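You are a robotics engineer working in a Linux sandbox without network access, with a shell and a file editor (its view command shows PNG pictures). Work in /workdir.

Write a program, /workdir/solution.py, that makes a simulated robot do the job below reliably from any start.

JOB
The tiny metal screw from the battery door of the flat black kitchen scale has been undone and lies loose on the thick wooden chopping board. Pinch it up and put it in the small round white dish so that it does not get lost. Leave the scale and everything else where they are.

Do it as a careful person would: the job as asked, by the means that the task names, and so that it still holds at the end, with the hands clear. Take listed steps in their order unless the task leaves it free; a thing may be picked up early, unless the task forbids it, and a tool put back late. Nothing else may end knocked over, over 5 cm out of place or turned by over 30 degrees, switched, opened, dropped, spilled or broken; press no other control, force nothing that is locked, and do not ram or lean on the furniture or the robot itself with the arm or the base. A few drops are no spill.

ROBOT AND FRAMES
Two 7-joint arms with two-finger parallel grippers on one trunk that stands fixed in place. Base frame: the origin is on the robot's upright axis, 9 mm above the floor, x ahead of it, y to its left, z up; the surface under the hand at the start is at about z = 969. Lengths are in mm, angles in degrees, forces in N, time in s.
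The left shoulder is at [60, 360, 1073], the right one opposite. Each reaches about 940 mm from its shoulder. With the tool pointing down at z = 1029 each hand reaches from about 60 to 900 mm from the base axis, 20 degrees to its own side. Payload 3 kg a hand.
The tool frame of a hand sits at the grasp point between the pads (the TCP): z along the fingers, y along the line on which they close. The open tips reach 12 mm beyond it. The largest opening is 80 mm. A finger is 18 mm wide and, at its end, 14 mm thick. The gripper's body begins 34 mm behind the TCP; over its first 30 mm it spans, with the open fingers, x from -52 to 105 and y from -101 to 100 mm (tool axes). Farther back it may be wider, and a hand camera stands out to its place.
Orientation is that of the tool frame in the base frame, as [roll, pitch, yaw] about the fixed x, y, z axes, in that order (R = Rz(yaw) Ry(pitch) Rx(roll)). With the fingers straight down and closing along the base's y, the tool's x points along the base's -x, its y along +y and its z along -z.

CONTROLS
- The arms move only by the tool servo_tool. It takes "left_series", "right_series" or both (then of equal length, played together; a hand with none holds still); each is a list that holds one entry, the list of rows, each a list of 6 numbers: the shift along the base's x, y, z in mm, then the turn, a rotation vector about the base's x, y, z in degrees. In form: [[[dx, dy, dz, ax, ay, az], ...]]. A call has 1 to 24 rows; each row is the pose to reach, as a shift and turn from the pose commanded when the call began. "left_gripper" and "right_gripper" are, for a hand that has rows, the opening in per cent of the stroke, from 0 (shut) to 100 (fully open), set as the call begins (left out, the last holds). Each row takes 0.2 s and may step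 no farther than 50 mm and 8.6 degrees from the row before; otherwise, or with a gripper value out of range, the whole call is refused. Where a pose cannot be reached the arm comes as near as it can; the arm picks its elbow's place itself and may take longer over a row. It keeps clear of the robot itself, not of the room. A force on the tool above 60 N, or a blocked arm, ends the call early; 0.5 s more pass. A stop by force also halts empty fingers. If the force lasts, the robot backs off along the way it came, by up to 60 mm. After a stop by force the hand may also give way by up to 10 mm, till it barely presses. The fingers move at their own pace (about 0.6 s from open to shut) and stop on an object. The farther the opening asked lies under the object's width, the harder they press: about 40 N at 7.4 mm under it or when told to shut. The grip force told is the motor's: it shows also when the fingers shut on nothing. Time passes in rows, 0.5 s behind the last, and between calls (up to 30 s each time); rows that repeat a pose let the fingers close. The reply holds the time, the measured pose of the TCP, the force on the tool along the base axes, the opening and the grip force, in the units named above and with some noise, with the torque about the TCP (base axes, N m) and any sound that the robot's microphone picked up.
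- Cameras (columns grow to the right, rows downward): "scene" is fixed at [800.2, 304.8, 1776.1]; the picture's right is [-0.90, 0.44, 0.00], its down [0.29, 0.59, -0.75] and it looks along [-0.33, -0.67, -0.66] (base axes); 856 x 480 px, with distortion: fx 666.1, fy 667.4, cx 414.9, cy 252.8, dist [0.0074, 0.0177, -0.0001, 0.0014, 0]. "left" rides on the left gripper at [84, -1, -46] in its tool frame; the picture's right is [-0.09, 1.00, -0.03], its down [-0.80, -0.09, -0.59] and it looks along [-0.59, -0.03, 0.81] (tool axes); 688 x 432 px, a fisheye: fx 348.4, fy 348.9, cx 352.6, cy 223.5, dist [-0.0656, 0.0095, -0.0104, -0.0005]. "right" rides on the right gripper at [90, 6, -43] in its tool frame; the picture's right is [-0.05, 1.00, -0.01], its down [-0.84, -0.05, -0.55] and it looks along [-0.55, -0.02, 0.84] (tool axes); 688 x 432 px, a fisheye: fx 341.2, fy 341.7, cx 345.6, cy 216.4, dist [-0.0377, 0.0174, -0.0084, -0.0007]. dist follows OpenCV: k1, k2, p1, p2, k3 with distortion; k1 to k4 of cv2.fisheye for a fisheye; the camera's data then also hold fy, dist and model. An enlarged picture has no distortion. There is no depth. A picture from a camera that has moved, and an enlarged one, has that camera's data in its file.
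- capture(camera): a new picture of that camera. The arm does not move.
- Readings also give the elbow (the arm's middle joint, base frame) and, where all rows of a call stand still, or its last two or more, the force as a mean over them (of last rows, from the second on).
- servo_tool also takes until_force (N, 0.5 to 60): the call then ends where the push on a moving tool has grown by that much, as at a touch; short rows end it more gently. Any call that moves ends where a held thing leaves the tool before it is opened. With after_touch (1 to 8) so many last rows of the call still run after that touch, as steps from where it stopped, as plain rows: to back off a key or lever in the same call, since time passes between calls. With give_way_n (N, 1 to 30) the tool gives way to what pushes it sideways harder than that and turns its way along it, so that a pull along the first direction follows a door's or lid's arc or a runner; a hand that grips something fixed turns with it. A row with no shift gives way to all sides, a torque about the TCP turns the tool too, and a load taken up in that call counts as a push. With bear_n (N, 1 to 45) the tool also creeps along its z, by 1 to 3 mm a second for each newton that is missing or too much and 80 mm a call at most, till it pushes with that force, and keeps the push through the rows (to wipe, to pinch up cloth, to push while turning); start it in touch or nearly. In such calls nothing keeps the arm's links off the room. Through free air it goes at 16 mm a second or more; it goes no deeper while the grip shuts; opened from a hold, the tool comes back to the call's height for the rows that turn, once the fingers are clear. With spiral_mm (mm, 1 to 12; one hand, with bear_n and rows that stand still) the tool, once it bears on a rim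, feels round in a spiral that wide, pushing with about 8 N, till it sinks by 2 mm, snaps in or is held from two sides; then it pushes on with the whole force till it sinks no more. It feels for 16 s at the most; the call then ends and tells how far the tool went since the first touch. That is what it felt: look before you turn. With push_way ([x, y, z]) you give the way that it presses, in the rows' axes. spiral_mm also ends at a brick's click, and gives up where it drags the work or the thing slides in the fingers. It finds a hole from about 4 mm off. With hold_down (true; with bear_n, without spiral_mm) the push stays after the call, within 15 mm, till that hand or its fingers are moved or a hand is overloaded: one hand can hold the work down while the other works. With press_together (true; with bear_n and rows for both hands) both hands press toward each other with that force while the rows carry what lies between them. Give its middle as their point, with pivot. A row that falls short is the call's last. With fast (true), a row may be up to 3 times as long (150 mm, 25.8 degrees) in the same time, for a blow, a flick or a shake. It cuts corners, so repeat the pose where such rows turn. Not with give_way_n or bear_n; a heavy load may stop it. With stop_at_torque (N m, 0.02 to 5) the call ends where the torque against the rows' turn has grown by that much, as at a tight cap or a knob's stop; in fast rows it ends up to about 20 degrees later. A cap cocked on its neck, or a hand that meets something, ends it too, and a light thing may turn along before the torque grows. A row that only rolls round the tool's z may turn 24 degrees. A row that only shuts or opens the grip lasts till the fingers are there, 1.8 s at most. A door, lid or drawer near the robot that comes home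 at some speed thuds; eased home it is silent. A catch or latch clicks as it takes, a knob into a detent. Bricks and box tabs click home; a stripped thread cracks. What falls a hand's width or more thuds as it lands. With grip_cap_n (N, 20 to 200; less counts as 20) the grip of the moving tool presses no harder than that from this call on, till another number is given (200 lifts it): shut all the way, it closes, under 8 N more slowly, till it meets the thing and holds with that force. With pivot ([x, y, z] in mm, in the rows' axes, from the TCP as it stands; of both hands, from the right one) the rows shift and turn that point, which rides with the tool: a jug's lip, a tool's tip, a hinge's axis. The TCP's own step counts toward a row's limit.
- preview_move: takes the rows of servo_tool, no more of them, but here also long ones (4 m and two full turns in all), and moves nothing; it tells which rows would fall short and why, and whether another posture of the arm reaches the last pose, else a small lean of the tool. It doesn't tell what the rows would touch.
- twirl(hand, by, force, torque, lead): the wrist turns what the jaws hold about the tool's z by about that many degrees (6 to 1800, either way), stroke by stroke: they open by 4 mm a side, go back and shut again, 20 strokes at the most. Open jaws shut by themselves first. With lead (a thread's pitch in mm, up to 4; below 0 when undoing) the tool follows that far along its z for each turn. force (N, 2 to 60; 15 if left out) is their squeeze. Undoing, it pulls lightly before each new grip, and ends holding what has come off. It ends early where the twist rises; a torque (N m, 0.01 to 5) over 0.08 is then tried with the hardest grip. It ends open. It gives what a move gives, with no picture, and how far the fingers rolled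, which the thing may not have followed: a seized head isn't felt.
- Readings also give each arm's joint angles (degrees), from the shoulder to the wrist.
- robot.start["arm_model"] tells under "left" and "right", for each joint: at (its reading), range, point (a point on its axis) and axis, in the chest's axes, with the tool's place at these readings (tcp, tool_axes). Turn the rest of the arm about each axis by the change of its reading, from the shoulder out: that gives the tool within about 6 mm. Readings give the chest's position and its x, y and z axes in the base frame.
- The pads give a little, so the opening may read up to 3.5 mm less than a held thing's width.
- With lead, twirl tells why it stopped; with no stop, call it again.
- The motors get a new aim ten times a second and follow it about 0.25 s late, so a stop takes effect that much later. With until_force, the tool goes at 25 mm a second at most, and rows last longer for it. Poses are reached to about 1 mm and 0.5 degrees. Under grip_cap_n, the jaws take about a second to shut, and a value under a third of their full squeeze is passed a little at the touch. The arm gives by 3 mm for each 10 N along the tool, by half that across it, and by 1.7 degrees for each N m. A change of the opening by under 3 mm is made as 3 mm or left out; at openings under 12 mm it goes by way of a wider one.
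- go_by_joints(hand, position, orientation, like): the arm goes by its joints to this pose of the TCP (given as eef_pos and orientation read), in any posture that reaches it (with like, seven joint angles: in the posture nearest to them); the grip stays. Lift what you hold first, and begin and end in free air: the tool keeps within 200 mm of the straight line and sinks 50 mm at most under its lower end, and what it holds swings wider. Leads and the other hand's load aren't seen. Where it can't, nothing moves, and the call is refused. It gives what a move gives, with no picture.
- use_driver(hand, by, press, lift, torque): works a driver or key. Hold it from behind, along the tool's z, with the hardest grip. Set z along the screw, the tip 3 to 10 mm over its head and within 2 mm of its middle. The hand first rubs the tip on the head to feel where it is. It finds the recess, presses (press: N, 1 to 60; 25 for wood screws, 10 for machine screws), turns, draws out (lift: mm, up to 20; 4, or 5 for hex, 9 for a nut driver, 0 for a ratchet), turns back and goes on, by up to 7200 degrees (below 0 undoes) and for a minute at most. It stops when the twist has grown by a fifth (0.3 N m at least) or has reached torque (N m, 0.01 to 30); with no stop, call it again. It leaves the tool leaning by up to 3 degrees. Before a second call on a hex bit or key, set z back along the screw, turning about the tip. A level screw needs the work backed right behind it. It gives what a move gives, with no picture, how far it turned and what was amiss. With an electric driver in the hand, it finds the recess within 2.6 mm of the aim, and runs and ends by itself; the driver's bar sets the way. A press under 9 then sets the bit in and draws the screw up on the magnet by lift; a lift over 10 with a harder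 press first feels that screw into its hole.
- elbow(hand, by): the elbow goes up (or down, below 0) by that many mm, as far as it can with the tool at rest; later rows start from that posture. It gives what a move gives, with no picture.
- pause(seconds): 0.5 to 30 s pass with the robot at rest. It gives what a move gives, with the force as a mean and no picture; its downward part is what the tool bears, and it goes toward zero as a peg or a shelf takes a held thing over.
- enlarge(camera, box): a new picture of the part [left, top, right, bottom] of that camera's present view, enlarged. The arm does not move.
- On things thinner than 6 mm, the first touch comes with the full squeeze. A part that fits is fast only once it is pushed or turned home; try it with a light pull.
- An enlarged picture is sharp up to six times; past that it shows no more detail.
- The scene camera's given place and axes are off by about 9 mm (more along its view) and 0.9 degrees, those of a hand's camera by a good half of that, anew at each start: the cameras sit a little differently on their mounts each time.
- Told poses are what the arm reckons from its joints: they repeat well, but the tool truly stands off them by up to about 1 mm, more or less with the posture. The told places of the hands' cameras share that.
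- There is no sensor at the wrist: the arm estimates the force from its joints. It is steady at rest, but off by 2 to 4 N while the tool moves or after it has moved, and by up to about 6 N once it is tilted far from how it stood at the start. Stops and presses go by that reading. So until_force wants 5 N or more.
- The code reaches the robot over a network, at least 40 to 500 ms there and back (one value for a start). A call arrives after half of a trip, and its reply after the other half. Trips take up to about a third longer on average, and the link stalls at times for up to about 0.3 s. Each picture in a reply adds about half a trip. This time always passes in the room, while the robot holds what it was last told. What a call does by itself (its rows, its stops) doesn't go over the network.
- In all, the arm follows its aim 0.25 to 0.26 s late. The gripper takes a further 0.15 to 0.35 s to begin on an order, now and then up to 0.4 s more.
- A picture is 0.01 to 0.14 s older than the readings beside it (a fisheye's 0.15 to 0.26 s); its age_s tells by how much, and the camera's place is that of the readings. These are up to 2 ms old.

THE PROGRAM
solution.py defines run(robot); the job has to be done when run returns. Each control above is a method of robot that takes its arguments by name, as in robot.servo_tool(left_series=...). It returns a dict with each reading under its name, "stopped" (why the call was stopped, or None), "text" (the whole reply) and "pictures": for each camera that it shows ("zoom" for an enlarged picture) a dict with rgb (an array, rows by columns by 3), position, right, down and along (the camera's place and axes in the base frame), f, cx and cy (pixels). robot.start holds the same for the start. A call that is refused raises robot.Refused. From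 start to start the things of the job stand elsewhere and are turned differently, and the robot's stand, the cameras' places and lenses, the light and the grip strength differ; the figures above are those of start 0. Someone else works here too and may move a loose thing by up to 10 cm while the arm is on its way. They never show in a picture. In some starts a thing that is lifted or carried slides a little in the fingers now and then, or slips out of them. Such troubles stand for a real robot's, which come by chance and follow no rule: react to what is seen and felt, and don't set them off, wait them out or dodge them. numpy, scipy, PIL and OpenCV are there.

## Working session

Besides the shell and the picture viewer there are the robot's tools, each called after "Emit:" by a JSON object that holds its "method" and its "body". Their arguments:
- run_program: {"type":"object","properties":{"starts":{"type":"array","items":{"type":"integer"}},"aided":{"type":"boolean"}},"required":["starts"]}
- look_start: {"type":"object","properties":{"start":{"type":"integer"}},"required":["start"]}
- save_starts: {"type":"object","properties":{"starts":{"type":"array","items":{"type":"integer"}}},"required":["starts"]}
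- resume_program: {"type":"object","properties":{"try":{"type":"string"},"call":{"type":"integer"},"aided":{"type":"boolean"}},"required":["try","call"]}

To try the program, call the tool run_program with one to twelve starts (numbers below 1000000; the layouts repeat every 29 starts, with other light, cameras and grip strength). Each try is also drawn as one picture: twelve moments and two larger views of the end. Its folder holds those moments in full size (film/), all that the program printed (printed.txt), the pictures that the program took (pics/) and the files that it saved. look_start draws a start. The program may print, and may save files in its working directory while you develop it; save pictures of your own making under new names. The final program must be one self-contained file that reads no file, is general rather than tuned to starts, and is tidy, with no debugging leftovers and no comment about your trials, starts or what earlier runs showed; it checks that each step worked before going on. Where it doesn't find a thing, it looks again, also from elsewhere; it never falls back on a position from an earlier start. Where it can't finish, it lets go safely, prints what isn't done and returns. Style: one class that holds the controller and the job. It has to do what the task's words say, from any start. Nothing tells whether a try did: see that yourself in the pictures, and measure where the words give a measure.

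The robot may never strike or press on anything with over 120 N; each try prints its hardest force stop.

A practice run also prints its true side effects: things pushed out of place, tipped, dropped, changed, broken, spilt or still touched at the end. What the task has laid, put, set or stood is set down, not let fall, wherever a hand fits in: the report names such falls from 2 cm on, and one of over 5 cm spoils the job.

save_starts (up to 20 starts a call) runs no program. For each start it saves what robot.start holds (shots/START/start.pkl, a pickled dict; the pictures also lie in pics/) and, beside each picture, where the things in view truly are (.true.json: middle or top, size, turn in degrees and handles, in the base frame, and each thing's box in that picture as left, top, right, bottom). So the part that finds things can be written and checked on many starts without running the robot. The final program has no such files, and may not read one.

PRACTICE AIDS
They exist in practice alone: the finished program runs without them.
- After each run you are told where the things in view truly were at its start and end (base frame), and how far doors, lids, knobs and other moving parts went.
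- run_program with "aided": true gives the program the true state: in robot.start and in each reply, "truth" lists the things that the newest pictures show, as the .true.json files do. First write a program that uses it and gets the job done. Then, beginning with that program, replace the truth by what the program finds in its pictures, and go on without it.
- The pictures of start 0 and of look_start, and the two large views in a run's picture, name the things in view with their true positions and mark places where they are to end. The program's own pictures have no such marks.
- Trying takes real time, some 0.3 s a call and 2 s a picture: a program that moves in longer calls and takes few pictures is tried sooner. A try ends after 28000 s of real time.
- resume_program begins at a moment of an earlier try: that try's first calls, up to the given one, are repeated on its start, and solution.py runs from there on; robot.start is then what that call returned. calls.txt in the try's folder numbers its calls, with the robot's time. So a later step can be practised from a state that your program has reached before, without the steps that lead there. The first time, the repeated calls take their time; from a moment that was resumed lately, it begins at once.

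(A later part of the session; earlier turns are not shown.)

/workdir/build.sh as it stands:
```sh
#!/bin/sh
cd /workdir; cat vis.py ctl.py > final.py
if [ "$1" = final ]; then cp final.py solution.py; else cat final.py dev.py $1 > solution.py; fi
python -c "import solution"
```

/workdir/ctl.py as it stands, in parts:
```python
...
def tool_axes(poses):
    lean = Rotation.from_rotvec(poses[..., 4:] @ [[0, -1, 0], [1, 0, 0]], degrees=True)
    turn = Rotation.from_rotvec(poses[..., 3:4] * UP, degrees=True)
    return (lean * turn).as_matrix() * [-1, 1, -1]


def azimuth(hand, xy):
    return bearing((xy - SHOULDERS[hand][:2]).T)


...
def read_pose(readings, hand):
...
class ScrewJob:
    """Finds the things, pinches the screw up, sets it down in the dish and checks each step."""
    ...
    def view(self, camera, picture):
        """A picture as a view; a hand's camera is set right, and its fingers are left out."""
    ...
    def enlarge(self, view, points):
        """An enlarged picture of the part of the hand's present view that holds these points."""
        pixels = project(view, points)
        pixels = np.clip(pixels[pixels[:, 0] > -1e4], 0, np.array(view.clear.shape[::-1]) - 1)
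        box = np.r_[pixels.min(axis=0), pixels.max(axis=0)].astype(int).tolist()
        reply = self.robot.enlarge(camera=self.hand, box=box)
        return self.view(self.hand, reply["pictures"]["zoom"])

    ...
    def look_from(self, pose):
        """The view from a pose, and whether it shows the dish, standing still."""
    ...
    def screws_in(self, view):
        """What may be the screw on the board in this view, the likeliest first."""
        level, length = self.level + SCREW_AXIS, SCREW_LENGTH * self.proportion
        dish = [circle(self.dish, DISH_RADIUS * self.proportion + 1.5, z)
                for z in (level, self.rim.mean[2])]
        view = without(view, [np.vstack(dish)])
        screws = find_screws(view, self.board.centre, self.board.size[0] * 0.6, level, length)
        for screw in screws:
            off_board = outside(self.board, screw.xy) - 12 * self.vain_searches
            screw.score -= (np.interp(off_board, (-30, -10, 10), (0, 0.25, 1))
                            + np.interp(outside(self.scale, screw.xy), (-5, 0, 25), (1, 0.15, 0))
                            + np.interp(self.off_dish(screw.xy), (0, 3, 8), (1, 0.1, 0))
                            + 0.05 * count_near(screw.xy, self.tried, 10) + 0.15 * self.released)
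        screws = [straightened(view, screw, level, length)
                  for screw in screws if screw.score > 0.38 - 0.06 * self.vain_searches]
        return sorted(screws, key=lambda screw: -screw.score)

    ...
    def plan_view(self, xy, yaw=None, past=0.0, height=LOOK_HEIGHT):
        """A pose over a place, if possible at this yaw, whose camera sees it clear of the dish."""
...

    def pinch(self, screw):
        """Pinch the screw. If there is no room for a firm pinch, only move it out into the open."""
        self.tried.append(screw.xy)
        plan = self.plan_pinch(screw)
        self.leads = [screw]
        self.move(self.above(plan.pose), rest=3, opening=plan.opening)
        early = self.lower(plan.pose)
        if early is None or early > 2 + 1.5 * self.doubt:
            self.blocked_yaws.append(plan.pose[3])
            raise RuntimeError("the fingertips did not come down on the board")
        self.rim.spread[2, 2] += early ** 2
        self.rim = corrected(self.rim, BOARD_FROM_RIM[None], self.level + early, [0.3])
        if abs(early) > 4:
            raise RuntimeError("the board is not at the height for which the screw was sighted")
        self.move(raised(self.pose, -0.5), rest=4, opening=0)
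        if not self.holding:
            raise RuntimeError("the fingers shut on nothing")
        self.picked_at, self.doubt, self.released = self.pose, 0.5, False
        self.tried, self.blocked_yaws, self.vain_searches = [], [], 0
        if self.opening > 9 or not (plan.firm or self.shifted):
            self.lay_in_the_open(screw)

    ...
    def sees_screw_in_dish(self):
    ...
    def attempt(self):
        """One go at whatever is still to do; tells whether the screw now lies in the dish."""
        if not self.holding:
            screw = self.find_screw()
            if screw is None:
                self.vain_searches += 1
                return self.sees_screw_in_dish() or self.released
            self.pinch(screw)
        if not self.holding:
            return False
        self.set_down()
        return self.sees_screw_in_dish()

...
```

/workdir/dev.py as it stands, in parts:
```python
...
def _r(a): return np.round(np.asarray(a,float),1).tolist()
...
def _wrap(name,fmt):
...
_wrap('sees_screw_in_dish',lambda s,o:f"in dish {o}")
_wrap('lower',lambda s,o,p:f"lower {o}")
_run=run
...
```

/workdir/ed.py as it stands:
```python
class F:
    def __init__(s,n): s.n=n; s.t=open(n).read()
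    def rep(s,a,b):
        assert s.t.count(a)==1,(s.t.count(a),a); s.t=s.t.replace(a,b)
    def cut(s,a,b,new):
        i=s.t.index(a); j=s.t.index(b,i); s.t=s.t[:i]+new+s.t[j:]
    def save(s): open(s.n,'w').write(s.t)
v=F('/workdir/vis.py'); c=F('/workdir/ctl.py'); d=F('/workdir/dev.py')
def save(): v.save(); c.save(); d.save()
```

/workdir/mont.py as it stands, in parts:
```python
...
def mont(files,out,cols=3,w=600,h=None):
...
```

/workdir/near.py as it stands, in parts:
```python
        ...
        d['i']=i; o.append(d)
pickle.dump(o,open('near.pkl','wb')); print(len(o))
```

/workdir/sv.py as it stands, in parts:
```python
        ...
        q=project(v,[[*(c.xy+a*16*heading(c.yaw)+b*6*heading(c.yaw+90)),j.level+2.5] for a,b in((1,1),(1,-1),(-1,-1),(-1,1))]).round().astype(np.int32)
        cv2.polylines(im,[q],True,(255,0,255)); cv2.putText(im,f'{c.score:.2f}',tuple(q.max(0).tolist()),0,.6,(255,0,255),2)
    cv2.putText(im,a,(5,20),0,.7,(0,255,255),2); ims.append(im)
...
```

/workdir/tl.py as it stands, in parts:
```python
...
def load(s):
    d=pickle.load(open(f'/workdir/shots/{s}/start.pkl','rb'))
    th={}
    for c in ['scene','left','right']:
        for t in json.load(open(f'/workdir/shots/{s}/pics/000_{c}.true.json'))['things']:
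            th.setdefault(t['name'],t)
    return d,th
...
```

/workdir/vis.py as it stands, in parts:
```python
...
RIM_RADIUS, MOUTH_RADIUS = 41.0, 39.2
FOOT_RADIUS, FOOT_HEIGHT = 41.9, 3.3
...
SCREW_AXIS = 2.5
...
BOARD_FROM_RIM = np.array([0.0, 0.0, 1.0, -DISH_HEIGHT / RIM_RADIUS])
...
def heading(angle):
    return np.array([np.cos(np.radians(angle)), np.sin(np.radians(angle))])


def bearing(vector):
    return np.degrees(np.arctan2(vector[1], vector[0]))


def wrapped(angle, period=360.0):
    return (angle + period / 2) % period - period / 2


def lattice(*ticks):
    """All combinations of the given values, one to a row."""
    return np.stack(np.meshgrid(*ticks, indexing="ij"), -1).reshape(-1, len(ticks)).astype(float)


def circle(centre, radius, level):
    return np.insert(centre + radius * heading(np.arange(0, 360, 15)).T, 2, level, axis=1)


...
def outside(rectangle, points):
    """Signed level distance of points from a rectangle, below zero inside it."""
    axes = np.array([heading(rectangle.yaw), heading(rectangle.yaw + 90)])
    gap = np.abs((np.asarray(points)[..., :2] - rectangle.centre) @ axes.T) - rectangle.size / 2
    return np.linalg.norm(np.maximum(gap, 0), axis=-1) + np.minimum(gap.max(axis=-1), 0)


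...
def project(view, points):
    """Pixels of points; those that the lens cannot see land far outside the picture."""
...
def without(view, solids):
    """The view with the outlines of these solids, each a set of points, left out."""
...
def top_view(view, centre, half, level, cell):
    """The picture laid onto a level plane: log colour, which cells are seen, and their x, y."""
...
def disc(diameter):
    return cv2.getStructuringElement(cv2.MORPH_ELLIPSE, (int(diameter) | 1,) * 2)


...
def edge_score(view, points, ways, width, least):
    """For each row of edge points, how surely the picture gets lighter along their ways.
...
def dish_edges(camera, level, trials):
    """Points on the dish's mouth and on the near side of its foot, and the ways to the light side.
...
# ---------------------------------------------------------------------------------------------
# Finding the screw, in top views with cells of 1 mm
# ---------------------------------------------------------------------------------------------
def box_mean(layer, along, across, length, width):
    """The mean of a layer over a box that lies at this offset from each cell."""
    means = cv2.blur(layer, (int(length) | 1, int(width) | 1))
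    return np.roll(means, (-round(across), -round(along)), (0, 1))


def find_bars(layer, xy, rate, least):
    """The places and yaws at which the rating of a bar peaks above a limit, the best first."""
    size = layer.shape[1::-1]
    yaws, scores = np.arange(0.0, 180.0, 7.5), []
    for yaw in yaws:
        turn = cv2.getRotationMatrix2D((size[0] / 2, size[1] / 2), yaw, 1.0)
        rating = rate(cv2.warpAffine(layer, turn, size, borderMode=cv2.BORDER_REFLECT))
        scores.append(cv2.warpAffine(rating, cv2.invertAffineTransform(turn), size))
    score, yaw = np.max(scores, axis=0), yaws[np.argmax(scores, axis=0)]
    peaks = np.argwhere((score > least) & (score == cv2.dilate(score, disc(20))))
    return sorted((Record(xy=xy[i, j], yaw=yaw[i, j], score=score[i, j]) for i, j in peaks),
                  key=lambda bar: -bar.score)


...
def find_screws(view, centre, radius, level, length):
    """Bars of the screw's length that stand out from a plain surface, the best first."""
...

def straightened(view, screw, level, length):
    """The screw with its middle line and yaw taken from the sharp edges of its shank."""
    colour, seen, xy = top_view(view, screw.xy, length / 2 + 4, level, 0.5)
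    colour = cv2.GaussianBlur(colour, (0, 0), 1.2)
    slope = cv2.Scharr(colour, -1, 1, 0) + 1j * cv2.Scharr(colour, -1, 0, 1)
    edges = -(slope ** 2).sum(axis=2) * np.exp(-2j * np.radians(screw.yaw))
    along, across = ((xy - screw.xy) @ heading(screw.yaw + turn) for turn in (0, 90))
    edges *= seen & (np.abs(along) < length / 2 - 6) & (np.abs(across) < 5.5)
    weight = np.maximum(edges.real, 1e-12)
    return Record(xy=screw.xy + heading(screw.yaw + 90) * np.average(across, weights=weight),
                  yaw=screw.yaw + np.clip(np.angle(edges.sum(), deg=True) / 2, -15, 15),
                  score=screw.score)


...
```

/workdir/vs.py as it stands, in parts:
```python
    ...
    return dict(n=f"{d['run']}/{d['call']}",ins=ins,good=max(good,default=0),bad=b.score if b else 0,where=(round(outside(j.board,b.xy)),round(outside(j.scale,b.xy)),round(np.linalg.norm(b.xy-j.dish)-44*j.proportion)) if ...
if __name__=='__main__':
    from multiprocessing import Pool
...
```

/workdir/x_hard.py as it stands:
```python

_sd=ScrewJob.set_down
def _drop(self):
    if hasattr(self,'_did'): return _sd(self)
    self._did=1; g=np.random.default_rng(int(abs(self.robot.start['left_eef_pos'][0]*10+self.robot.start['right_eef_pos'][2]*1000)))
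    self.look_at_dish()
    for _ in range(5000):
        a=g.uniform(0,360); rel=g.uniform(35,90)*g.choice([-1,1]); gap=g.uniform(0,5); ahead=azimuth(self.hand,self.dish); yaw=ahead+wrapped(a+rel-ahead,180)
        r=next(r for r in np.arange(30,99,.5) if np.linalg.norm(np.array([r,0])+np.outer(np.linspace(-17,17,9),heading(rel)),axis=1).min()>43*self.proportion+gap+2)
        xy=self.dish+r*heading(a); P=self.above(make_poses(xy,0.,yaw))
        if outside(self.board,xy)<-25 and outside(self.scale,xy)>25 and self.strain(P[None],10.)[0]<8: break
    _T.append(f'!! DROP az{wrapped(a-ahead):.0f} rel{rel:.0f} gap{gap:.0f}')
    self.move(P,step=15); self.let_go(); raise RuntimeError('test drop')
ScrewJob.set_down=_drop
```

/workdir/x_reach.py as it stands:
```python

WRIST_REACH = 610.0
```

View /workdir/v/a.png

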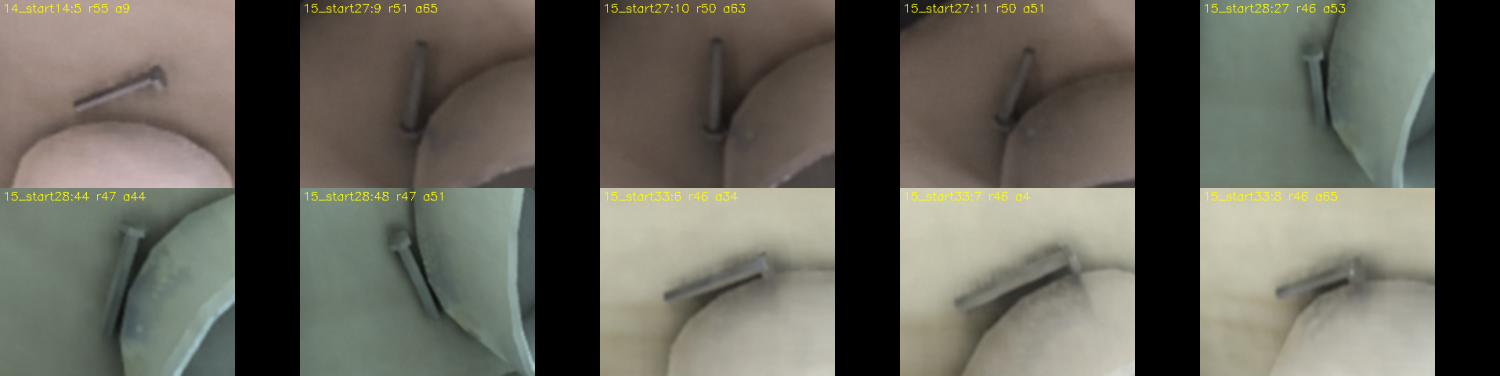

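```bash
cd /workdir && export OMP_NUM_THREADS=1 OPENBLAS_NUM_THREADS=1; cat > n1.py <<'E'
import pickle,sys; from final import *
V=pickle.load(open('near.pkl','rb'))
def local_fit(view,rim):
    best=np.r_[rim.mean[:2],rim.mean[3]/41]
    for pitch,count,growth,steps,width in ((1.0,5,.015,4,1.4),(.3,4,.004,3,.9)):
        t=pitch*np.arange(-count,count+1); tr=best+lattice(t,t,growth*np.arange(-steps,steps+1))
        best=tr[edge_score(view,*dish_edges(view.place,rim.mean[2],tr),width,30).argmax()]
    return best
def f(i):
    d=V[i]; S=np.array(d['th']['screw']['centre']); D=d['rim'].mean; p=D[3]/41; lv=D[2]-45*p; v=d['view']
    r=np.linalg.norm(S[:2]-D[:2])/p; a=abs(wrapped(bearing(S[:2]-D[:2])-bearing(v.place[:2]-S[:2]))); b=local_fit(v,d['rim']); o=[]
    for own,m in ((0,45.5),(0,43.5),(1,44),(1,43),(1,42)):
        c,q=(b[:2],b[2]) if own else (D[:2],p)
        R=find_screws(without(v,[np.vstack([circle(c,m*q,D[2]-42*q),circle(c,(m+1)*q,D[2])])]),D[:2],75,lv+2.5,31.5*p)
        R=[k for k in R if outside(d['scale'],k.xy)>10 and outside(d['board'],k.xy)<-20 and np.linalg.norm(k.xy-D[:2])>41*p]
        o+=[max([k.score for k in R if np.linalg.norm(k.xy-S[:2])<9],default=0),max([k.score for k in R if np.linalg.norm(k.xy-S[:2])>20],default=0)]
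    return [i,r,a,np.linalg.norm(v.place[:2]-S[:2])]+o
if __name__=='__main__':
    from multiprocessing import Pool
    cv2.setNumThreads(1); np.set_printoptions(precision=2,suppress=True,linewidth=150)
    with Pool(2) as p: R=np.array(p.map(f,range(len(V))))
    T=R[(R[:,1]>40)&(R[:,1]<60)&(R[:,2]<80)&(R[:,3]<150)]
    print(T[:,[0,1,2,4,6,8,10,12]]); print(np.sort(R[:,5::2],axis=0)[-6:])
E
time python n1.py
```

```text
[[  8.    58.35  54.5    0.48   0.42   0.42   0.4    0.38]
 [  9.    58.8   54.25   0.48   0.41   0.42   0.4    0.35]
 [173.    54.72   9.24   0.6    0.6    0.6    0.58   0.48]
 [213.    50.54  64.69   0.42   0.46   0.41   0.46   0.52]
 [214.    50.22  63.25   0.43   0.43   0.43   0.46   0.54]
 [215.    49.96  51.45   0.38   0.45   0.45   0.46   0.49]
 [216.    50.15  46.18   0.43   0.42   0.43   0.53   0.58]
 [217.    50.61  78.52   0.43   0.56   0.54   0.59   0.61]
 [225.    51.26  79.59   0.44   0.58   0.51   0.58   0.63]
 [242.    46.15  52.72   0.57   0.22   0.36   0.     0.28]
 [254.    47.15  44.15   0.     0.     0.     0.     0.39]
 [258.    46.67  51.45   0.59   0.21   0.4    0.2    0.31]
 [262.    46.5   79.12   0.     0.     0.     0.     0.46]
 [263.    46.47  61.64   0.52   0.     0.29   0.     0.22]
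 [268.    55.44  76.14   0.45   0.4    0.4    0.39   0.  ]
 [281.    45.64  19.59   0.3    0.3    0.32   0.27   0.39]
 [282.    45.6   34.24   0.29   0.25   0.27   0.25   0.37]
 [283.    45.54   4.26   0.     0.     0.     0.     0.39]
 [284.    45.71  65.16   0.21   0.     0.     0.     0.35]
 [286.    45.37  41.33   0.     0.     0.     0.     0.43]
 [294.    45.51  54.95   0.22   0.     0.     0.     0.28]
 [295.    45.06  11.54   0.     0.     0.     0.     0.33]
 [297.    45.55  45.27   0.     0.     0.     0.     0.43]
 [298.    45.32  32.74   0.29   0.26   0.28   0.26   0.3 ]
 [301.    46.22  57.85   0.     0.     0.     0.     0.  ]
 [304.    45.21  66.95   0.     0.     0.     0.     0.52]
 [306.    46.08  32.41   0.41   0.32   0.37   0.33   0.31]
 [307.    46.5   53.53   0.     0.     0.     0.     0.23]
 [308.    46.48  53.8    0.     0.     0.     0.     0.23]
 [309.    46.37  12.55   0.     0.     0.     0.     0.42]
 [311.    46.89  45.82   0.22   0.     0.     0.22   0.43]
 [312.    46.93  32.28   0.34   0.28   0.3    0.28   0.35]
 [313.    46.54  77.56   0.     0.     0.     0.     0.45]
 [316.    46.79  56.53   0.     0.     0.     0.     0.32]
 [319.    46.69  72.7    0.     0.     0.     0.31   0.5 ]]
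[[0.46 0.64 0.6  0.62 0.64]
 [0.47 0.65 0.62 0.63 0.65]
 [0.49 0.66 0.62 0.64 0.65]
 [0.56 0.67 0.62 0.65 0.66]
 [0.58 0.68 0.63 0.65 0.66]
 [0.6  0.71 0.64 0.65 0.68]]
real	1m13.650s
user	2m8.337s
sys	0m3.277s
```

```bash
cd /workdir && export OMP_NUM_THREADS=1 OPENBLAS_NUM_THREADS=1; cat > n2.py <<'E'
import pickle,sys; from final import *
V=pickle.load(open('near.pkl','rb'))
def bars(layer,xy,rate,least,step):
    size = layer.shape[1::-1]
    yaws, scores = np.arange(0.0, 180.0, step), []
    for yaw in yaws:
        turn = cv2.getRotationMatrix2D((size[0] / 2, size[1] / 2), yaw, 1.0)
        rating = rate(cv2.warpAffine(layer, turn, size, borderMode=cv2.BORDER_REFLECT))
        scores.append(cv2.warpAffine(rating, cv2.invertAffineTransform(turn), size))
    score, yaw = np.max(scores, axis=0), yaws[np.argmax(scores, axis=0)]
    peaks = np.argwhere((score > least) & (score == cv2.dilate(score, disc(20))))
    return sorted((Record(xy=xy[i, j], yaw=yaw[i, j], score=score[i, j]) for i, j in peaks), key=lambda bar: -bar.score)
def foot(view,rim,mode):
    c,p=rim.mean[:2],rim.mean[3]/41; lv=BOARD_FROM_RIM@rim.mean+2.5
    def rate(L):
        grey,ok,zone=cv2.split(L)
        rise=box_mean(grey,0,1,11,1)-box_mean(grey,0,-1,11,1)
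        rise=np.where(box_mean(ok,0,0,11,5)>.98,rise,0)
        if mode>=1:
            rise=rise/(cv2.dilate(np.abs(rise),np.ones((5,1)))+.06)
        if mode==2:
            rise=rise-cv2.blur(rise,(1,9))
        segs=[np.roll(rise,k,1) for k in (-20,-10,0,10,20)]
        up,down=(cv2.dilate(np.min(np.multiply(s,segs),axis=0).astype(np.float32),np.ones((9,1))) for s in (1,-1))
        return (cv2.blur(np.minimum(up,down),(5,3))*(zone>.5)).astype(np.float32)
    col,seen,xy=top_view(view,c,80,lv,.5); r=np.linalg.norm(xy-c,axis=2)/p
    a=((xy-c)*(view.place[:2]-xy)).sum(2)/(r*p+1e-6)/np.linalg.norm(view.place[:2]-xy,axis=2)
    zone=(r>42)&(r<58)&(a>.4)
    return bars(np.dstack([col.mean(2),seen&(r>40),zone]).astype(np.float32),xy,rate,.0,3.)
def f(i):
    d=V[i]; S=np.array(d['th']['screw']['centre']); D=d['rim'].mean; p=D[3]/41; v=d['view']
    r=np.linalg.norm(S[:2]-D[:2])/p; a=abs(wrapped(bearing(S[:2]-D[:2])-bearing(v.place[:2]-S[:2]))); o=[]; e=[np.nan]*3
    for mode in (0,1,2):
        R=[k for k in foot(v,d['rim'],mode) if outside(d['scale'],k.xy)>10 and outside(d['board'],k.xy)<-15]
        G=[k for k in R if np.linalg.norm(k.xy-S[:2])<9]
        o+=[max([k.score for k in G],default=0),max([k.score for k in R if np.linalg.norm(k.xy-S[:2])>20],default=0)]
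        y=d['th']['screw']['yaw']+90
        if G: e=[(G[0].xy-S[:2])@heading(y),(G[0].xy-S[:2])@heading(y+90),wrapped(G[0].yaw-y,180)]
    return [i,r,a,np.linalg.norm(v.place[:2]-S[:2])]+o+e
if __name__=='__main__':
    from multiprocessing import Pool
    cv2.setNumThreads(1); np.set_printoptions(precision=2,suppress=True,linewidth=150)
    with Pool(2) as p: R=np.array(p.map(f,range(len(V))))
    T=R[(R[:,1]>40)&(R[:,1]<57)&(R[:,2]<62)&(R[:,3]<150)]
    print(T[:,[0,1,2,3,4,6,8,10,11,12]]); print(np.sort(R[:,5:10:2],axis=0)[-8:].T); print(np.argsort(R[:,5:10:2],axis=0)[-8:].T)
E
time python n2.py
```

```text
[[173.    54.72   9.24 118.82   0.15   0.68   0.54   0.48   0.22  -2.  ]
 [215.    49.96  51.45 115.53   0.05   0.42   0.34  -2.6   -0.91   2.  ]
 [216.    50.15  46.18  40.38   0.1    0.48   0.26  -0.1   -3.19  -1.  ]
 [242.    46.15  52.72 111.82   0.15   0.49   0.34   1.09   2.48   2.  ]
 [254.    47.15  44.15  47.5    0.18   0.43   0.31   2.1   -0.62  -1.  ]
 [258.    46.67  51.45  99.75   0.23   0.59   0.38   0.92   1.39  -1.  ]
 [263.    46.47  61.64  98.66   0.24   0.56   0.38  -3.59  -3.9    1.  ]
 [281.    45.64  19.59 134.93   0.03   0.26   0.15   3.74  -2.2   89.  ]
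 [282.    45.6   34.24 111.2    0.09   0.59   0.43  -0.48   1.17  86.  ]
 [283.    45.54   4.26  62.45   0.04   0.39   0.3    0.43   2.19  89.  ]
 [286.    45.37  41.33  40.22   0.03   0.21   0.22   0.19   0.5   86.  ]
 [294.    45.51  54.95  81.84   0.14   0.6    0.41   0.98   3.16  89.  ]
 [295.    45.06  11.54  46.62   0.08   0.27   0.22   0.59   4.52  89.  ]
 [297.    45.55  45.27 109.09   0.09   0.57   0.5    0.37  -0.71  89.  ]
 [298.    45.32  32.74 149.02   0.04   0.32   0.22   0.53  -2.82  89.  ]
 [301.    46.22  57.85 108.45   0.09   0.59   0.38   0.56  -1.6   89.  ]
 [306.    46.08  32.41 149.27   0.06   0.48   0.31  -0.85   6.18  89.  ]
 [307.    46.5   53.53  81.77   0.11   0.58   0.4    0.18   6.47  89.  ]
 [308.    46.48  53.8   81.88   0.14   0.59   0.41  -0.08   6.43  89.  ]
 [309.    46.37  12.55  47.02   0.09   0.38   0.22  -0.13   4.78  89.  ]
 [311.    46.89  45.82 108.84   0.11   0.63   0.47  -0.77   1.59  86.  ]
 [312.    46.93  32.28 148.76   0.07   0.52   0.39  -0.91   5.9   86.  ]
 [316.    46.79  56.53 109.     0.06   0.38   0.35  -0.37  -2.24  86.  ]]
[[0.12 0.12 0.12 0.12 0.12 0.12 0.12 0.15]
 [0.51 0.51 0.52 0.52 0.52 0.52 0.53 0.53]
 [0.26 0.26 0.27 0.27 0.27 0.28 0.29 0.31]]
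[[126  44 111 125 138 112  86 165]
 [114  97 111 125 100 126  86 112]
 [306 292  19 293  86 315  42 165]]
real	1m38.893s
user	3m8.306s
sys	0m4.416s
```

```bash
cd /workdir && python - <<'E'
from ed import *
v.rep('def find_bars(layer, xy, rate, least):','def find_bars(layer, xy, rate, least, step=7.5):')
v.rep('np.arange(0.0, 180.0, 7.5), []','np.arange(0.0, 180.0, step), []')
v.rep('# Finding the screw, in top views with cells of 1 mm','# Finding the screw')
v.rep('''def straightened''','''def find_screws_at_foot(view, rim):
    """Pairs of straight edges that lie against the near side of the dish's round foot."""
    def rate(layers):
        grey, board, zone = cv2.split(layers)
        rise = box_mean(grey, 0, 1, 11, 1) - box_mean(grey, 0, -1, 11, 1)
        rise *= box_mean(board, 0, 0, 11, 5) > 0.98
        rise /= cv2.dilate(np.abs(rise), np.ones((5, 1))) + 0.06
        rise -= box_mean(rise, 0, 0, 1, 9)
        parts = np.array([np.roll(rise, along, 1) for along in range(-20, 21, 10)])
        up, down = (cv2.dilate(edge.min(axis=0), np.ones((9, 1))) for edge in (parts, -parts))
        return box_mean(np.minimum(up, down), 0, 0, 5, 3) * (zone > 0.5)

    centre, proportion = rim.mean[:2], rim.mean[3] / RIM_RADIUS
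    colour, seen, xy = top_view(view, centre, 80, BOARD_FROM_RIM @ rim.mean + SCREW_AXIS, 0.5)
    off_foot = np.linalg.norm(xy - centre, axis=2) - FOOT_RADIUS * proportion
    aspect = wrapped(bearing((xy - centre).T) - bearing((view.place[:2] - xy).T)).T
    zone = (np.abs(off_foot - 8) < 8) & (np.abs(aspect) < 65)
    layers = np.dstack([colour.mean(axis=2), seen & (off_foot > -2), zone]).astype(np.float32)
    return find_bars(layers, xy, rate, 0.2, step=3.0)


def straightened''')
c.rep('''    def pinch(self''','''    def search_foot(self):
        """The screw if it has rolled against the foot of the dish; else None."""
        screws = []
        for yaw in azimuth(self.hand, self.dish) + np.linspace(-160, 160, 8):
            spot = self.dish - 50 * heading(yaw)
            view = self.look_from(self.plan_view(spot, yaw))[0]
            view = self.enlarge(view, circle(spot, 48, self.level))
            screws += [screw for screw in find_screws_at_foot(view, self.rim)
                       if outside(self.board, screw.xy) < -15 and outside(self.scale, screw.xy) > 12]
        return max(screws, key=lambda screw: screw.score, default=None)

    def pinch(self''')
c.cut('''            if screw is None:''','''            self.pinch(screw)''','''            if screw is None and (self.sees_screw_in_dish() or self.released):
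                return True
            screw = screw or self.search_foot()
            if screw is None:
                self.vain_searches += 1
                raise RuntimeError("the screw was not found")
''')
c.rep(' - 0.06 * self.vain_searches]',']')
c.rep('''            off_board = outside(self.board, screw.xy) - 12 * self.vain_searches
''','')
c.rep('np.interp(off_board,','np.interp(outside(self.board, screw.xy),')
d.rep("_wrap('lower'","_wrap('search_foot',lambda s,o:f\"!! FOOT {o and (_r(o.xy-_TH['screw']['centre'][:2]),round(wrapped(o.yaw-_TH['screw']['yaw'],90)),round(float(o.score),2))}\")\n_wrap('lower'")
save()
E
cat >> x_hard.py <<'E'
_fs=ScrewJob.find_screw
def _fs2(self):
    if getattr(self,'_did',0)==1: self._did=2; return self.search_foot()
    return _fs(self)
ScrewJob.find_screw=_fs2
_ff=find_screws_at_foot; _FV=[]
def find_screws_at_foot(view,rim):
    _FV.append((view,Record(mean=rim.mean.copy()),dict(_TH))); _pk.dump(_FV,open('foot.pkl','wb')); return _ff(view,rim)
E
sed -i 's/g.uniform(35,90)/g.uniform(65,90)/; s/gap=g.uniform(0,5)/gap=g.uniform(1,3)/' x_hard.py; ./build.sh x_hard.py; sed -n '/def attempt/,/def withdraw/p' ctl.py
```

```text
    def attempt(self):
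        """One go at whatever is still to do; tells whether the screw now lies in the dish."""
        if not self.holding:
            screw = self.find_screw()
            if screw is None and (self.sees_screw_in_dish() or self.released):
                return True
            screw = screw or self.search_foot()
            if screw is None:
                self.vain_searches += 1
                raise RuntimeError("the screw was not found")
            self.pinch(screw)
        if not self.holding:
            return False
        self.set_down()
        return self.sees_screw_in_dish()

    def withdraw(self):
```

Emit:
{"method": "run_program", "body": {"starts": [28,33,35,38,40], "aided": true}}

```text
start 28: the program ran to its end; ended at 166 s after 86 calls; force stops 0; side effects: none; picture: runs/016_start28/film.png
truly, at the start (base frame, mm): screw middle [633.0, 208.0, 904.0], turned 23.0 degrees; ramekin middle [754.0, 219.0, 922.0], turned -20.0 degrees; kitchen scale middle [674.0, 63.0, 909.0], turned 83.0 degrees; chopping board middle [680.0, 155.0, 875.0], turned -97.0 degrees; microwave stop button middle [771.0, 534.0, 985.0], slid to -0.0 (shut 0.0, open 2.0); microwave start button middle [797.0, 507.0, 985.0], slid to -0.0 (shut 0.0, open 2.0); kitchen scale tare button middle [752.0, 99.0, 919.0], slid to -0.0 (shut 0.0, open 2.0); microwave door middle [647.0, 683.0, 976.0], turned to 0.0 degrees (shut 0.0, open 100.0); microwave time dial middle [779.0, 516.0, 917.0], turned to 0.0 degrees (shut 0.0, open 240.0)
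truly, at the end (base frame, mm): screw middle [756.0, 223.0, 908.0], turned 78.0 degrees; ramekin middle [754.0, 219.0, 922.0], turned -20.0 degrees; chopping board middle [680.0, 155.0, 875.0], turned -97.0 degrees; kitchen scale middle [674.0, 63.0, 909.0], turned 83.0 degrees; kitchen scale tare button middle [752.0, 99.0, 919.0], slid to -0.0 (shut 0.0, open 2.0)
truly, parts that move: microwave stop button slides from 0 (shut) to 2 (open) mm: -0 at the start, -0 to -0 on the way, -0 at the end; microwave start button slides from 0 (shut) to 2 (open) mm: -0 at the start, -0 to -0 on the way, -0 at the end; kitchen scale tare button slides from 0 (shut) to 2 (open) mm: -0 at the start, -0 to -0 on the way, -0 at the end; microwave door turns from 0 (shut) to 100 (open) degrees: 0 at the start, 0 to 0 on the way, 0 at the end; microwave time dial turns from 0 (shut) to 240 (open) degrees: 0 at the start, 0 to 0 on the way, 0 at the end; toaster cancel button slides from 0 (shut) to 2 (open) mm: -0 at the start, -0 to -0 on the way, -0 at the end; toaster lever slides from 0 (shut) to 71 (open) mm: -0 at the start, -0 to -0 on the way, -0 at the end; toaster browning dial turns from 0 (shut) to 250 (open) degrees: 100 at the start, 100 to 100 on the way, 100 at the end
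Trying again: test drop
The screw lies in the dish.

start 33: the program ran to its end; ended at 129 s after 74 calls; force stops 0; side effects: none; picture: runs/016_start33/film.png
truly, at the start (base frame, mm): screw middle [576.0, 331.0, 1028.0], turned 128.0 degrees; ramekin middle [683.0, 337.0, 1049.0], turned -72.0 degrees
truly, at the end (base frame, mm): screw middle [682.0, 338.0, 1032.0], turned 0.0 degrees; ramekin middle [684.0, 337.0, 1049.0], turned -72.0 degrees; chopping board middle [647.0, 247.0, 995.0], turned -94.0 degrees; kitchen scale middle [645.0, 143.0, 1034.0], turned 86.0 degrees; kitchen scale tare button middle [732.0, 189.0, 1045.0], slid to -0.0 (shut 0.0, open 2.0)
truly, parts that move: kitchen scale tare button slides from 0 (shut) to 2 (open) mm: -0 at the start, -0 to -0 on the way, -0 at the end; microwave start button slides from 0 (shut) to 2 (open) mm: -0 at the start, -0 to -0 on the way, -0 at the end; microwave time dial turns from 0 (shut) to 240 (open) degrees: 0 at the start, 0 to 0 on the way, 0 at the end; microwave stop button slides from 0 (shut) to 2 (open) mm: -0 at the start, -0 to -0 on the way, -0 at the end; toaster cancel button slides from 0 (shut) to 2 (open) mm: -0 at the start, -0 to -0 on the way, -0 at the end; toaster lever slides from 0 (shut) to 81 (open) mm: -0 at the start, -0 to -0 on the way, -0 at the end; salt mill button slides from 0 (shut) to 2 (open) mm: -0 at the start, -0 to -0 on the way, -0 at the end; toaster browning dial turns from 0 (shut) to 250 (open) degrees: 100 at the start, 100 to 100 on the way, 100 at the end
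Trying again: test drop
The screw lies in the dish.

start 35: the program ran to its end; ended at 142 s after 83 calls; force stops 0; side effects: none; picture: runs/016_start35/film.png
truly, at the start (base frame, mm): screw middle [679.0, -153.0, 909.0], turned -174.0 degrees; ramekin middle [759.0, -216.0, 927.0], turned -155.0 degrees; kitchen scale middle [619.0, -310.0, 915.0], turned 52.0 degrees; kitchen scale tare button middle [705.0, -320.0, 924.0], slid to -0.0 (shut 0.0, open 2.0); chopping board middle [672.0, -236.0, 880.0], turned -128.0 degrees; microwave door middle [973.0, 115.0, 981.0], turned to 0.0 degrees (shut 0.0, open 100.0); pepper mill button middle [799.0, -643.0, 1011.0], slid to -0.0 (shut 0.0, open 2.0); salt mill button middle [861.0, -578.0, 1011.0], slid to -0.0 (shut 0.0, open 2.0)
truly, at the end (base frame, mm): screw middle [752.0, -207.0, 912.0], turned -4.0 degrees; ramekin middle [759.0, -216.0, 927.0], turned -155.0 degrees; kitchen scale middle [619.0, -310.0, 915.0], turned 52.0 degrees; oven mode dial middle [341.0, -450.0, 757.0], turned to 0.0 degrees (shut 0.0, open 270.0); chopping board middle [672.0, -236.0, 880.0], turned -128.0 degrees; kitchen scale tare button middle [705.0, -320.0, 924.0], slid to -0.0 (shut 0.0, open 2.0)
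truly, parts that move: kitchen scale tare button slides from 0 (shut) to 2 (open) mm: -0 at the start, -0 to -0 on the way, -0 at the end; microwave door turns from 0 (shut) to 100 (open) degrees: 0 at the start, 0 to 0 on the way, 0 at the end; pepper mill button slides from 0 (shut) to 2 (open) mm: -0 at the start, -0 to -0 on the way, -0 at the end; salt mill button slides from 0 (shut) to 2 (open) mm: -0 at the start, -0 to -0 on the way, -0 at the end; oven mode dial turns from 0 (shut) to 270 (open) degrees: 0 at the start, 0 to 0 on the way, 0 at the end; microwave start button slides from 0 (shut) to 2 (open) mm: -0 at the start, -0 to -0 on the way, -0 at the end; microwave time dial turns from 0 (shut) to 240 (open) degrees: 0 at the start, 0 to 0 on the way, 0 at the end; microwave stop button slides from 0 (shut) to 2 (open) mm: -0 at the start, -0 to -0 on the way, -0 at the end
Trying again: test drop
Trying again: stopped in row 7 (right hand): the held thing left the tool; the commanded pose is now the measured one
The screw lies in the dish.

start 38: the program ran to its end; ended at 150 s after 73 calls; force stops 0; side effects: none; picture: runs/016_start38/film.png
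truly, at the start (base frame, mm): screw middle [605.0, 262.0, 934.0], turned -118.0 degrees; ramekin middle [649.0, 369.0, 953.0], turned -104.0 degrees; kitchen scale middle [667.0, 90.0, 939.0], turned 84.0 degrees; kitchen scale tare button middle [749.0, 129.0, 949.0], slid to -0.0 (shut 0.0, open 2.0); chopping board middle [673.0, 185.0, 904.0], turned -96.0 degrees
truly, at the end (base frame, mm): screw middle [646.0, 369.0, 937.0], turned -101.0 degrees; ramekin middle [650.0, 369.0, 953.0], turned -104.0 degrees; chopping board middle [673.0, 185.0, 904.0], turned -96.0 degrees; kitchen scale middle [667.0, 91.0, 939.0], turned 84.0 degrees; microwave door middle [648.0, 684.0, 1009.0], turned to 0.0 degrees (shut 0.0, open 100.0); microwave stop button middle [782.0, 532.0, 1018.0], slid to -0.0 (shut 0.0, open 2.0)
truly, parts that move: kitchen scale tare button slides from 0 (shut) to 2 (open) mm: -0 at the start, -0 to -0 on the way, -0 at the end; microwave door turns from 0 (shut) to 100 (open) degrees: 0 at the start, 0 to 0 on the way, 0 at the end; microwave stop button slides from 0 (shut) to 2 (open) mm: -0 at the start, -0 to -0 on the way, -0 at the end; microwave start button slides from 0 (shut) to 2 (open) mm: -0 at the start, -0 to -0 on the way, -0 at the end; microwave time dial turns from 0 (shut) to 240 (open) degrees: 0 at the start, 0 to 0 on the way, 0 at the end; toaster cancel button slides from 0 (shut) to 2 (open) mm: -0 at the start, -0 to -0 on the way, -0 at the end; toaster lever slides from 0 (shut) to 74 (open) mm: -0 at the start, -0 to -0 on the way, -0 at the end; toaster browning dial turns from 0 (shut) to 250 (open) degrees: 100 at the start, 100 to 100 on the way, 100 at the end
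Trying again: test drop
The screw lies in the dish.

start 40: the program ran to its end; ended at 185 s after 85 calls; force stops 0; side effects: none; picture: runs/016_start40/film.png
truly, at the start (base frame, mm): screw middle [648.0, -255.0, 917.0], turned 16.0 degrees; ramekin middle [734.0, -170.0, 934.0], turned -31.0 degrees; kitchen scale middle [597.0, -386.0, 922.0], turned 40.0 degrees; kitchen scale tare button middle [679.0, -414.0, 931.0], slid to -0.0 (shut 0.0, open 2.0); chopping board middle [664.0, -325.0, 887.0], turned -140.0 degrees; oven mode dial middle [325.0, -445.0, 764.0], turned to 0.0 degrees (shut 0.0, open 270.0)
truly, at the end (base frame, mm): screw middle [724.0, -242.0, 920.0], turned -79.0 degrees; ramekin middle [724.0, -243.0, 934.0], turned -32.0 degrees; kitchen scale middle [597.0, -386.0, 922.0], turned 40.0 degrees; oven mode dial middle [325.0, -445.0, 764.0], turned to 0.0 degrees (shut 0.0, open 270.0); chopping board middle [664.0, -325.0, 887.0], turned -140.0 degrees; kitchen scale tare button middle [679.0, -414.0, 931.0], slid to -0.0 (shut 0.0, open 2.0)
truly, parts that move: kitchen scale tare button slides from 0 (shut) to 2 (open) mm: -0 at the start, -0 to -0 on the way, -0 at the end; oven mode dial turns from 0 (shut) to 270 (open) degrees: 0 at the start, 0 to 0 on the way, 0 at the end; microwave start button slides from 0 (shut) to 2 (open) mm: -0 at the start, -0 to -0 on the way, -0 at the end; microwave time dial turns from 0 (shut) to 240 (open) degrees: 0 at the start, 0 to 0 on the way, 0 at the end; microwave stop button slides from 0 (shut) to 2 (open) mm: -0 at the start, -0 to -0 on the way, -0 at the end; toaster lever slides from 0 (shut) to 71 (open) mm: -0 at the start, -0 to -0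 on the way, -0 at the end; microwave door turns from 0 (shut) to 100 (open) degrees: 0 at the start, 0 to 0 on the way, 0 at the end; toaster browning dial turns from 0 (shut) to 250 (open) degrees: 100 at the start, 100 to 100 on the way, 100 at the end
Trying again: test drop
The screw lies in the dish.
```

```bash
cd /workdir && python sm.py runs/016_* | sed 's/ dz.*<!! DROP/ DROP/' | cut -c1-700
```

```text
016_start28 DROP az-68 rel-87 gap2> d.61/1 d.77/1 d.71/1 d.68/1 d.62/1 d.71/1 d.82/0 d.61/0 <!! FOOT ([4.3, -1.7], 2, 0.44)> P(y-75 ln0 open45 WEAK cost17 rel-90 clear3.2)>0.08 o29.1 SHIFT[-56.4, -20.5, -20.0] edge -88>0.79 o28.8 d.76/1 s.58/0 P(y-95 ln0 open45 WEAK cost2 rel90 clear5.9)>0.24 o29.1 SHIFT[-112.8, 41.0, 40.0] edge -55>0.39 o29.1 d.43/2 s.82/2 P(y36 ln0 open22 cost1 rel-0 clear14.8)>0.03 o2.5 d.66/2 R(y-11 ln0 gap0.0 clear4.1)>0.19 o2.5 d.63/1 <in dish True>
016_start33 DROP az-148 rel85 gap3> d.66/1 d.67/1 d.59/1 d.60/1 d.60/1 d.68/0 d.75/0 d.73/0 <!! FOOT ([1.6, -2.7], -1, 0.55)> P(y32 ln10 open50 WEAK cost17 rel-82 clear0.5)>0.09 o32.8 SHIFT[-56.4, -20.5, -40.0] edge -83>0.39 o32.8 d.52/1 s.8/2 P(y72 ln0 open22 cost2 rel-0 clear13.0)>-0.0 o2.5 d.64/1 R(y-2 ln0 gap0.0 clear4.1)>2.07 o2.2 d.46/1 <in dish True>
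016_start35 DROP az69 rel-75 gap2> d.75/1 d.63/1 d.69/1 d.69/1 d.79/1 d.81/1 d.80/1 d.79/0 <!! FOOT ([0.7, 2.2], 1, 0.65)> P(y88 ln0 open45 WEAK cost4 rel82 clear2.5)>0.00 o28.8 SHIFT[-46.0, 38.6, -40.0] edge -86>0.5 o28.8 d.67/0 s.83/2 P(y-34 ln0 open22 cost1 rel0 clear15.8)>0.10 o2.2 <!! move: stopped in row 7 (right hand): the held thing left > d.69/1 s d.76/1 s d.71/0 s d.74/1 s d.74/1 s d.66/1 s d.66/1 s d.67/1 s d.69/1 s d.65/1 <in dish True>
016_start38 DROP az-53 rel84 gap1> d.65/1 d.66/0 d.62/0 d.70/1 d.76/1 d.76/0 d.77/0 d.82/0 <!! FOOT ([3.0, -1.9], 2, 0.45)> P(y123 ln0 open46 WEAK cost3 rel-90 clear3.5)>0.07 o29.9 SHIFT[12.5, -70.9, -60.0] edge -117>0.39 o29.9 d.68/1 s.64/1 P(y-29 ln0 open22 cost0 rel0 clear7.3)>-0.0 o2.2 d.68/2 R(y76 ln0 gap0.0 clear4.8)>0.08 o2.2 d.75/1 <in dish True>
016_start40 DROP az-138 rel73 gap2> d.70/2 d.63/1 d.59/1 d.62/2 d.71/1 d.74/0 d.74/0 d.72/1 <!! FOOT ([-1.5, -2.8], 0, 0.45)> P(y42 ln0 open45 WEAK cost1 rel-90 clear5.1)>-0.0 o29.0 SHIFT[-18.4, -15.4, -40.0] edge -122>0.59 o29.0 d.75/0 s.7/2,.41/151 P(y88 ln0 open22 cost2 rel0 clear7.8)>-0.1 o2.3 d.61/1 R(y10 ln0 gap0.0 clear3.9)>0.00 o2.3 d.61/1 <in dish True>
```

```bash
cd /workdir && export OMP_NUM_THREADS=1 OPENBLAS_NUM_THREADS=1; python - <<'E'
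import pickle,glob; from final import *
for f in sorted(glob.glob('runs/016*/foot.pkl')):
    o=[]
    for v,rim,th in pickle.load(open(f,'rb')):
        S=np.array(th['screw']['centre'][:2]); R=find_screws_at_foot(v,rim)
        o.append(','.join(('T' if np.linalg.norm(k.xy-S)<10 else 'f')+f'{k.score:.2f}'[1:] for k in R[:2]) or '-')
    print(f[5:16],' '.join(o))
E
du -sh runs; df -h /workdir | tail -1
```

```text
016_start28 - - - - - T.38 T.44 T.38
016_start33 - - - - T.52 T.55 - -
016_start35 T.55 T.56 T.65 - - - - -
016_start38 f.53,f.49 f.25 f.28,f.27 f.28 - T.42 T.40 T.45,f.23
016_start40 - - - - T.31,T.22 T.45 - -
2.4G	runs
/dev/vda        252G  5.0G   77G   7% /
```

```bash
cd /workdir && export OMP_NUM_THREADS=1 OPENBLAS_NUM_THREADS=1; python - <<'E'
import pickle,glob; from final import *; from mont import mont
ims=[]; F=pickle.load(open('runs/016_start38/foot.pkl','rb'))
for v,rim,th in [F[i] for i in (0,2,3,7)]:
    im=v.rgb[...,::-1].copy()
    for c in find_screws_at_foot(v,rim)[:2]:
        q=project(v,[[*(c.xy+a*16*heading(c.yaw)+b*5*heading(c.yaw+90)),BOARD_FROM_RIM@rim.mean+2.5] for a,b in((1,1),(1,-1),(-1,-1),(-1,1))]).round().astype(np.int32)
        cv2.polylines(im,[q],True,(255,0,255),2); cv2.putText(im,f'{c.score:.2f}',tuple(q.max(0).tolist()),0,1,(255,0,255),2)
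    ims.append(cv2.resize(im,(380,330)))
mont(ims,'v/a.png',4,380)
E
```

```text
(no output)
```

View /workdir/v/a.png

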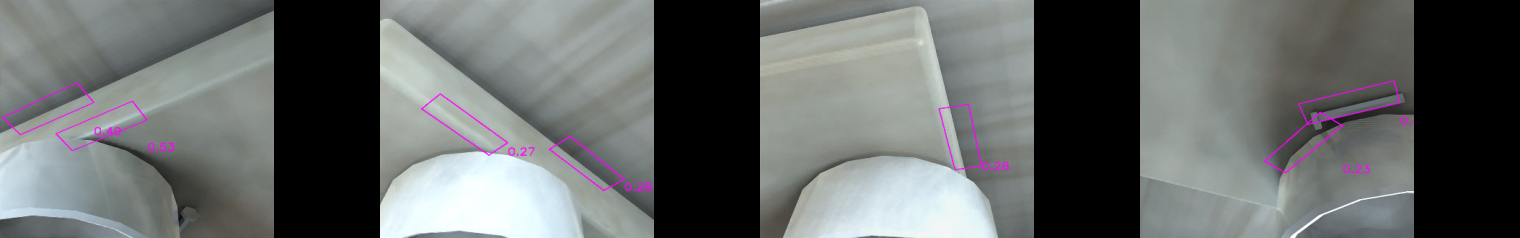

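```bash
cd /workdir && export OMP_NUM_THREADS=1 OPENBLAS_NUM_THREADS=1; cat > slide.py <<'E'
import pickle,glob,sys; from final import *
n=0
for f in sorted(glob.glob(sys.argv[1]+'/log.pkl')):
    L=pickle.load(open(f,'rb')); seq=[]; shut=False
    for nme,k,r in L[1:]+[('servo_tool',{'left_series':0,'left_gripper':9},None)]:
        if nme!='servo_tool': continue
        h='left' if 'left_series' in k else 'right'
        if h+'_gripper' in k: shut=k[h+'_gripper']==0
        if shut and r[h+'_opening']>.7:
            for t in r.get('truth',[]):
                if t['name']=='screw': P=read_pose(r,h); seq.append((t['centre']-P[:3])@tool_axes(P))
        elif seq:
            s=np.array(seq); n+=1
            if np.ptp(s,axis=0)[[0,2]].max()>2.3 or shut: print(f[5:-8],'LOST' if shut else '',' '.join(f'{a[0]:.0f},{a[2]:.0f}' for a in s))
            seq=[]
print(n,'holds')
E
python slide.py 'runs/01*'
```

```text
010_start26  8,10 -4,15 -4,14 -5,14 -3,15 4,15 5,15 6,15 6,15 7,15 8,14 7,14 7,15 7,14 7,15 8,15 7,15 7,15 7,14 7,15 8,15 7,15 7,15 6,14 7,15 8,15 7,15 7,14 7,14 7,15 8,14 7,15 7,15 7,15 7,15 8,15 7,14 7,15 6,15 7,15 8,15 7,15 7,15 7,14 7,15 8,14 7,15 7,15 7,15 7,15 8,15 7,14 7,15 7,15 7,15 8,15 7,15 7,14 7,15 7,15
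011_start8 LOST 2,9 3,9
011_start9 LOST 1,9 2,9
012_start8  2,9 1,9 3,9 3,9 5,10 3,10 3,10 3,10
014_start21 LOST 1,8
014_start21 LOST -0,9
016_start33  0,9 0,11 0,11 0,11 0,11 0,12 0,11
016_start35 LOST -2,10 -2,9
88 holds
```

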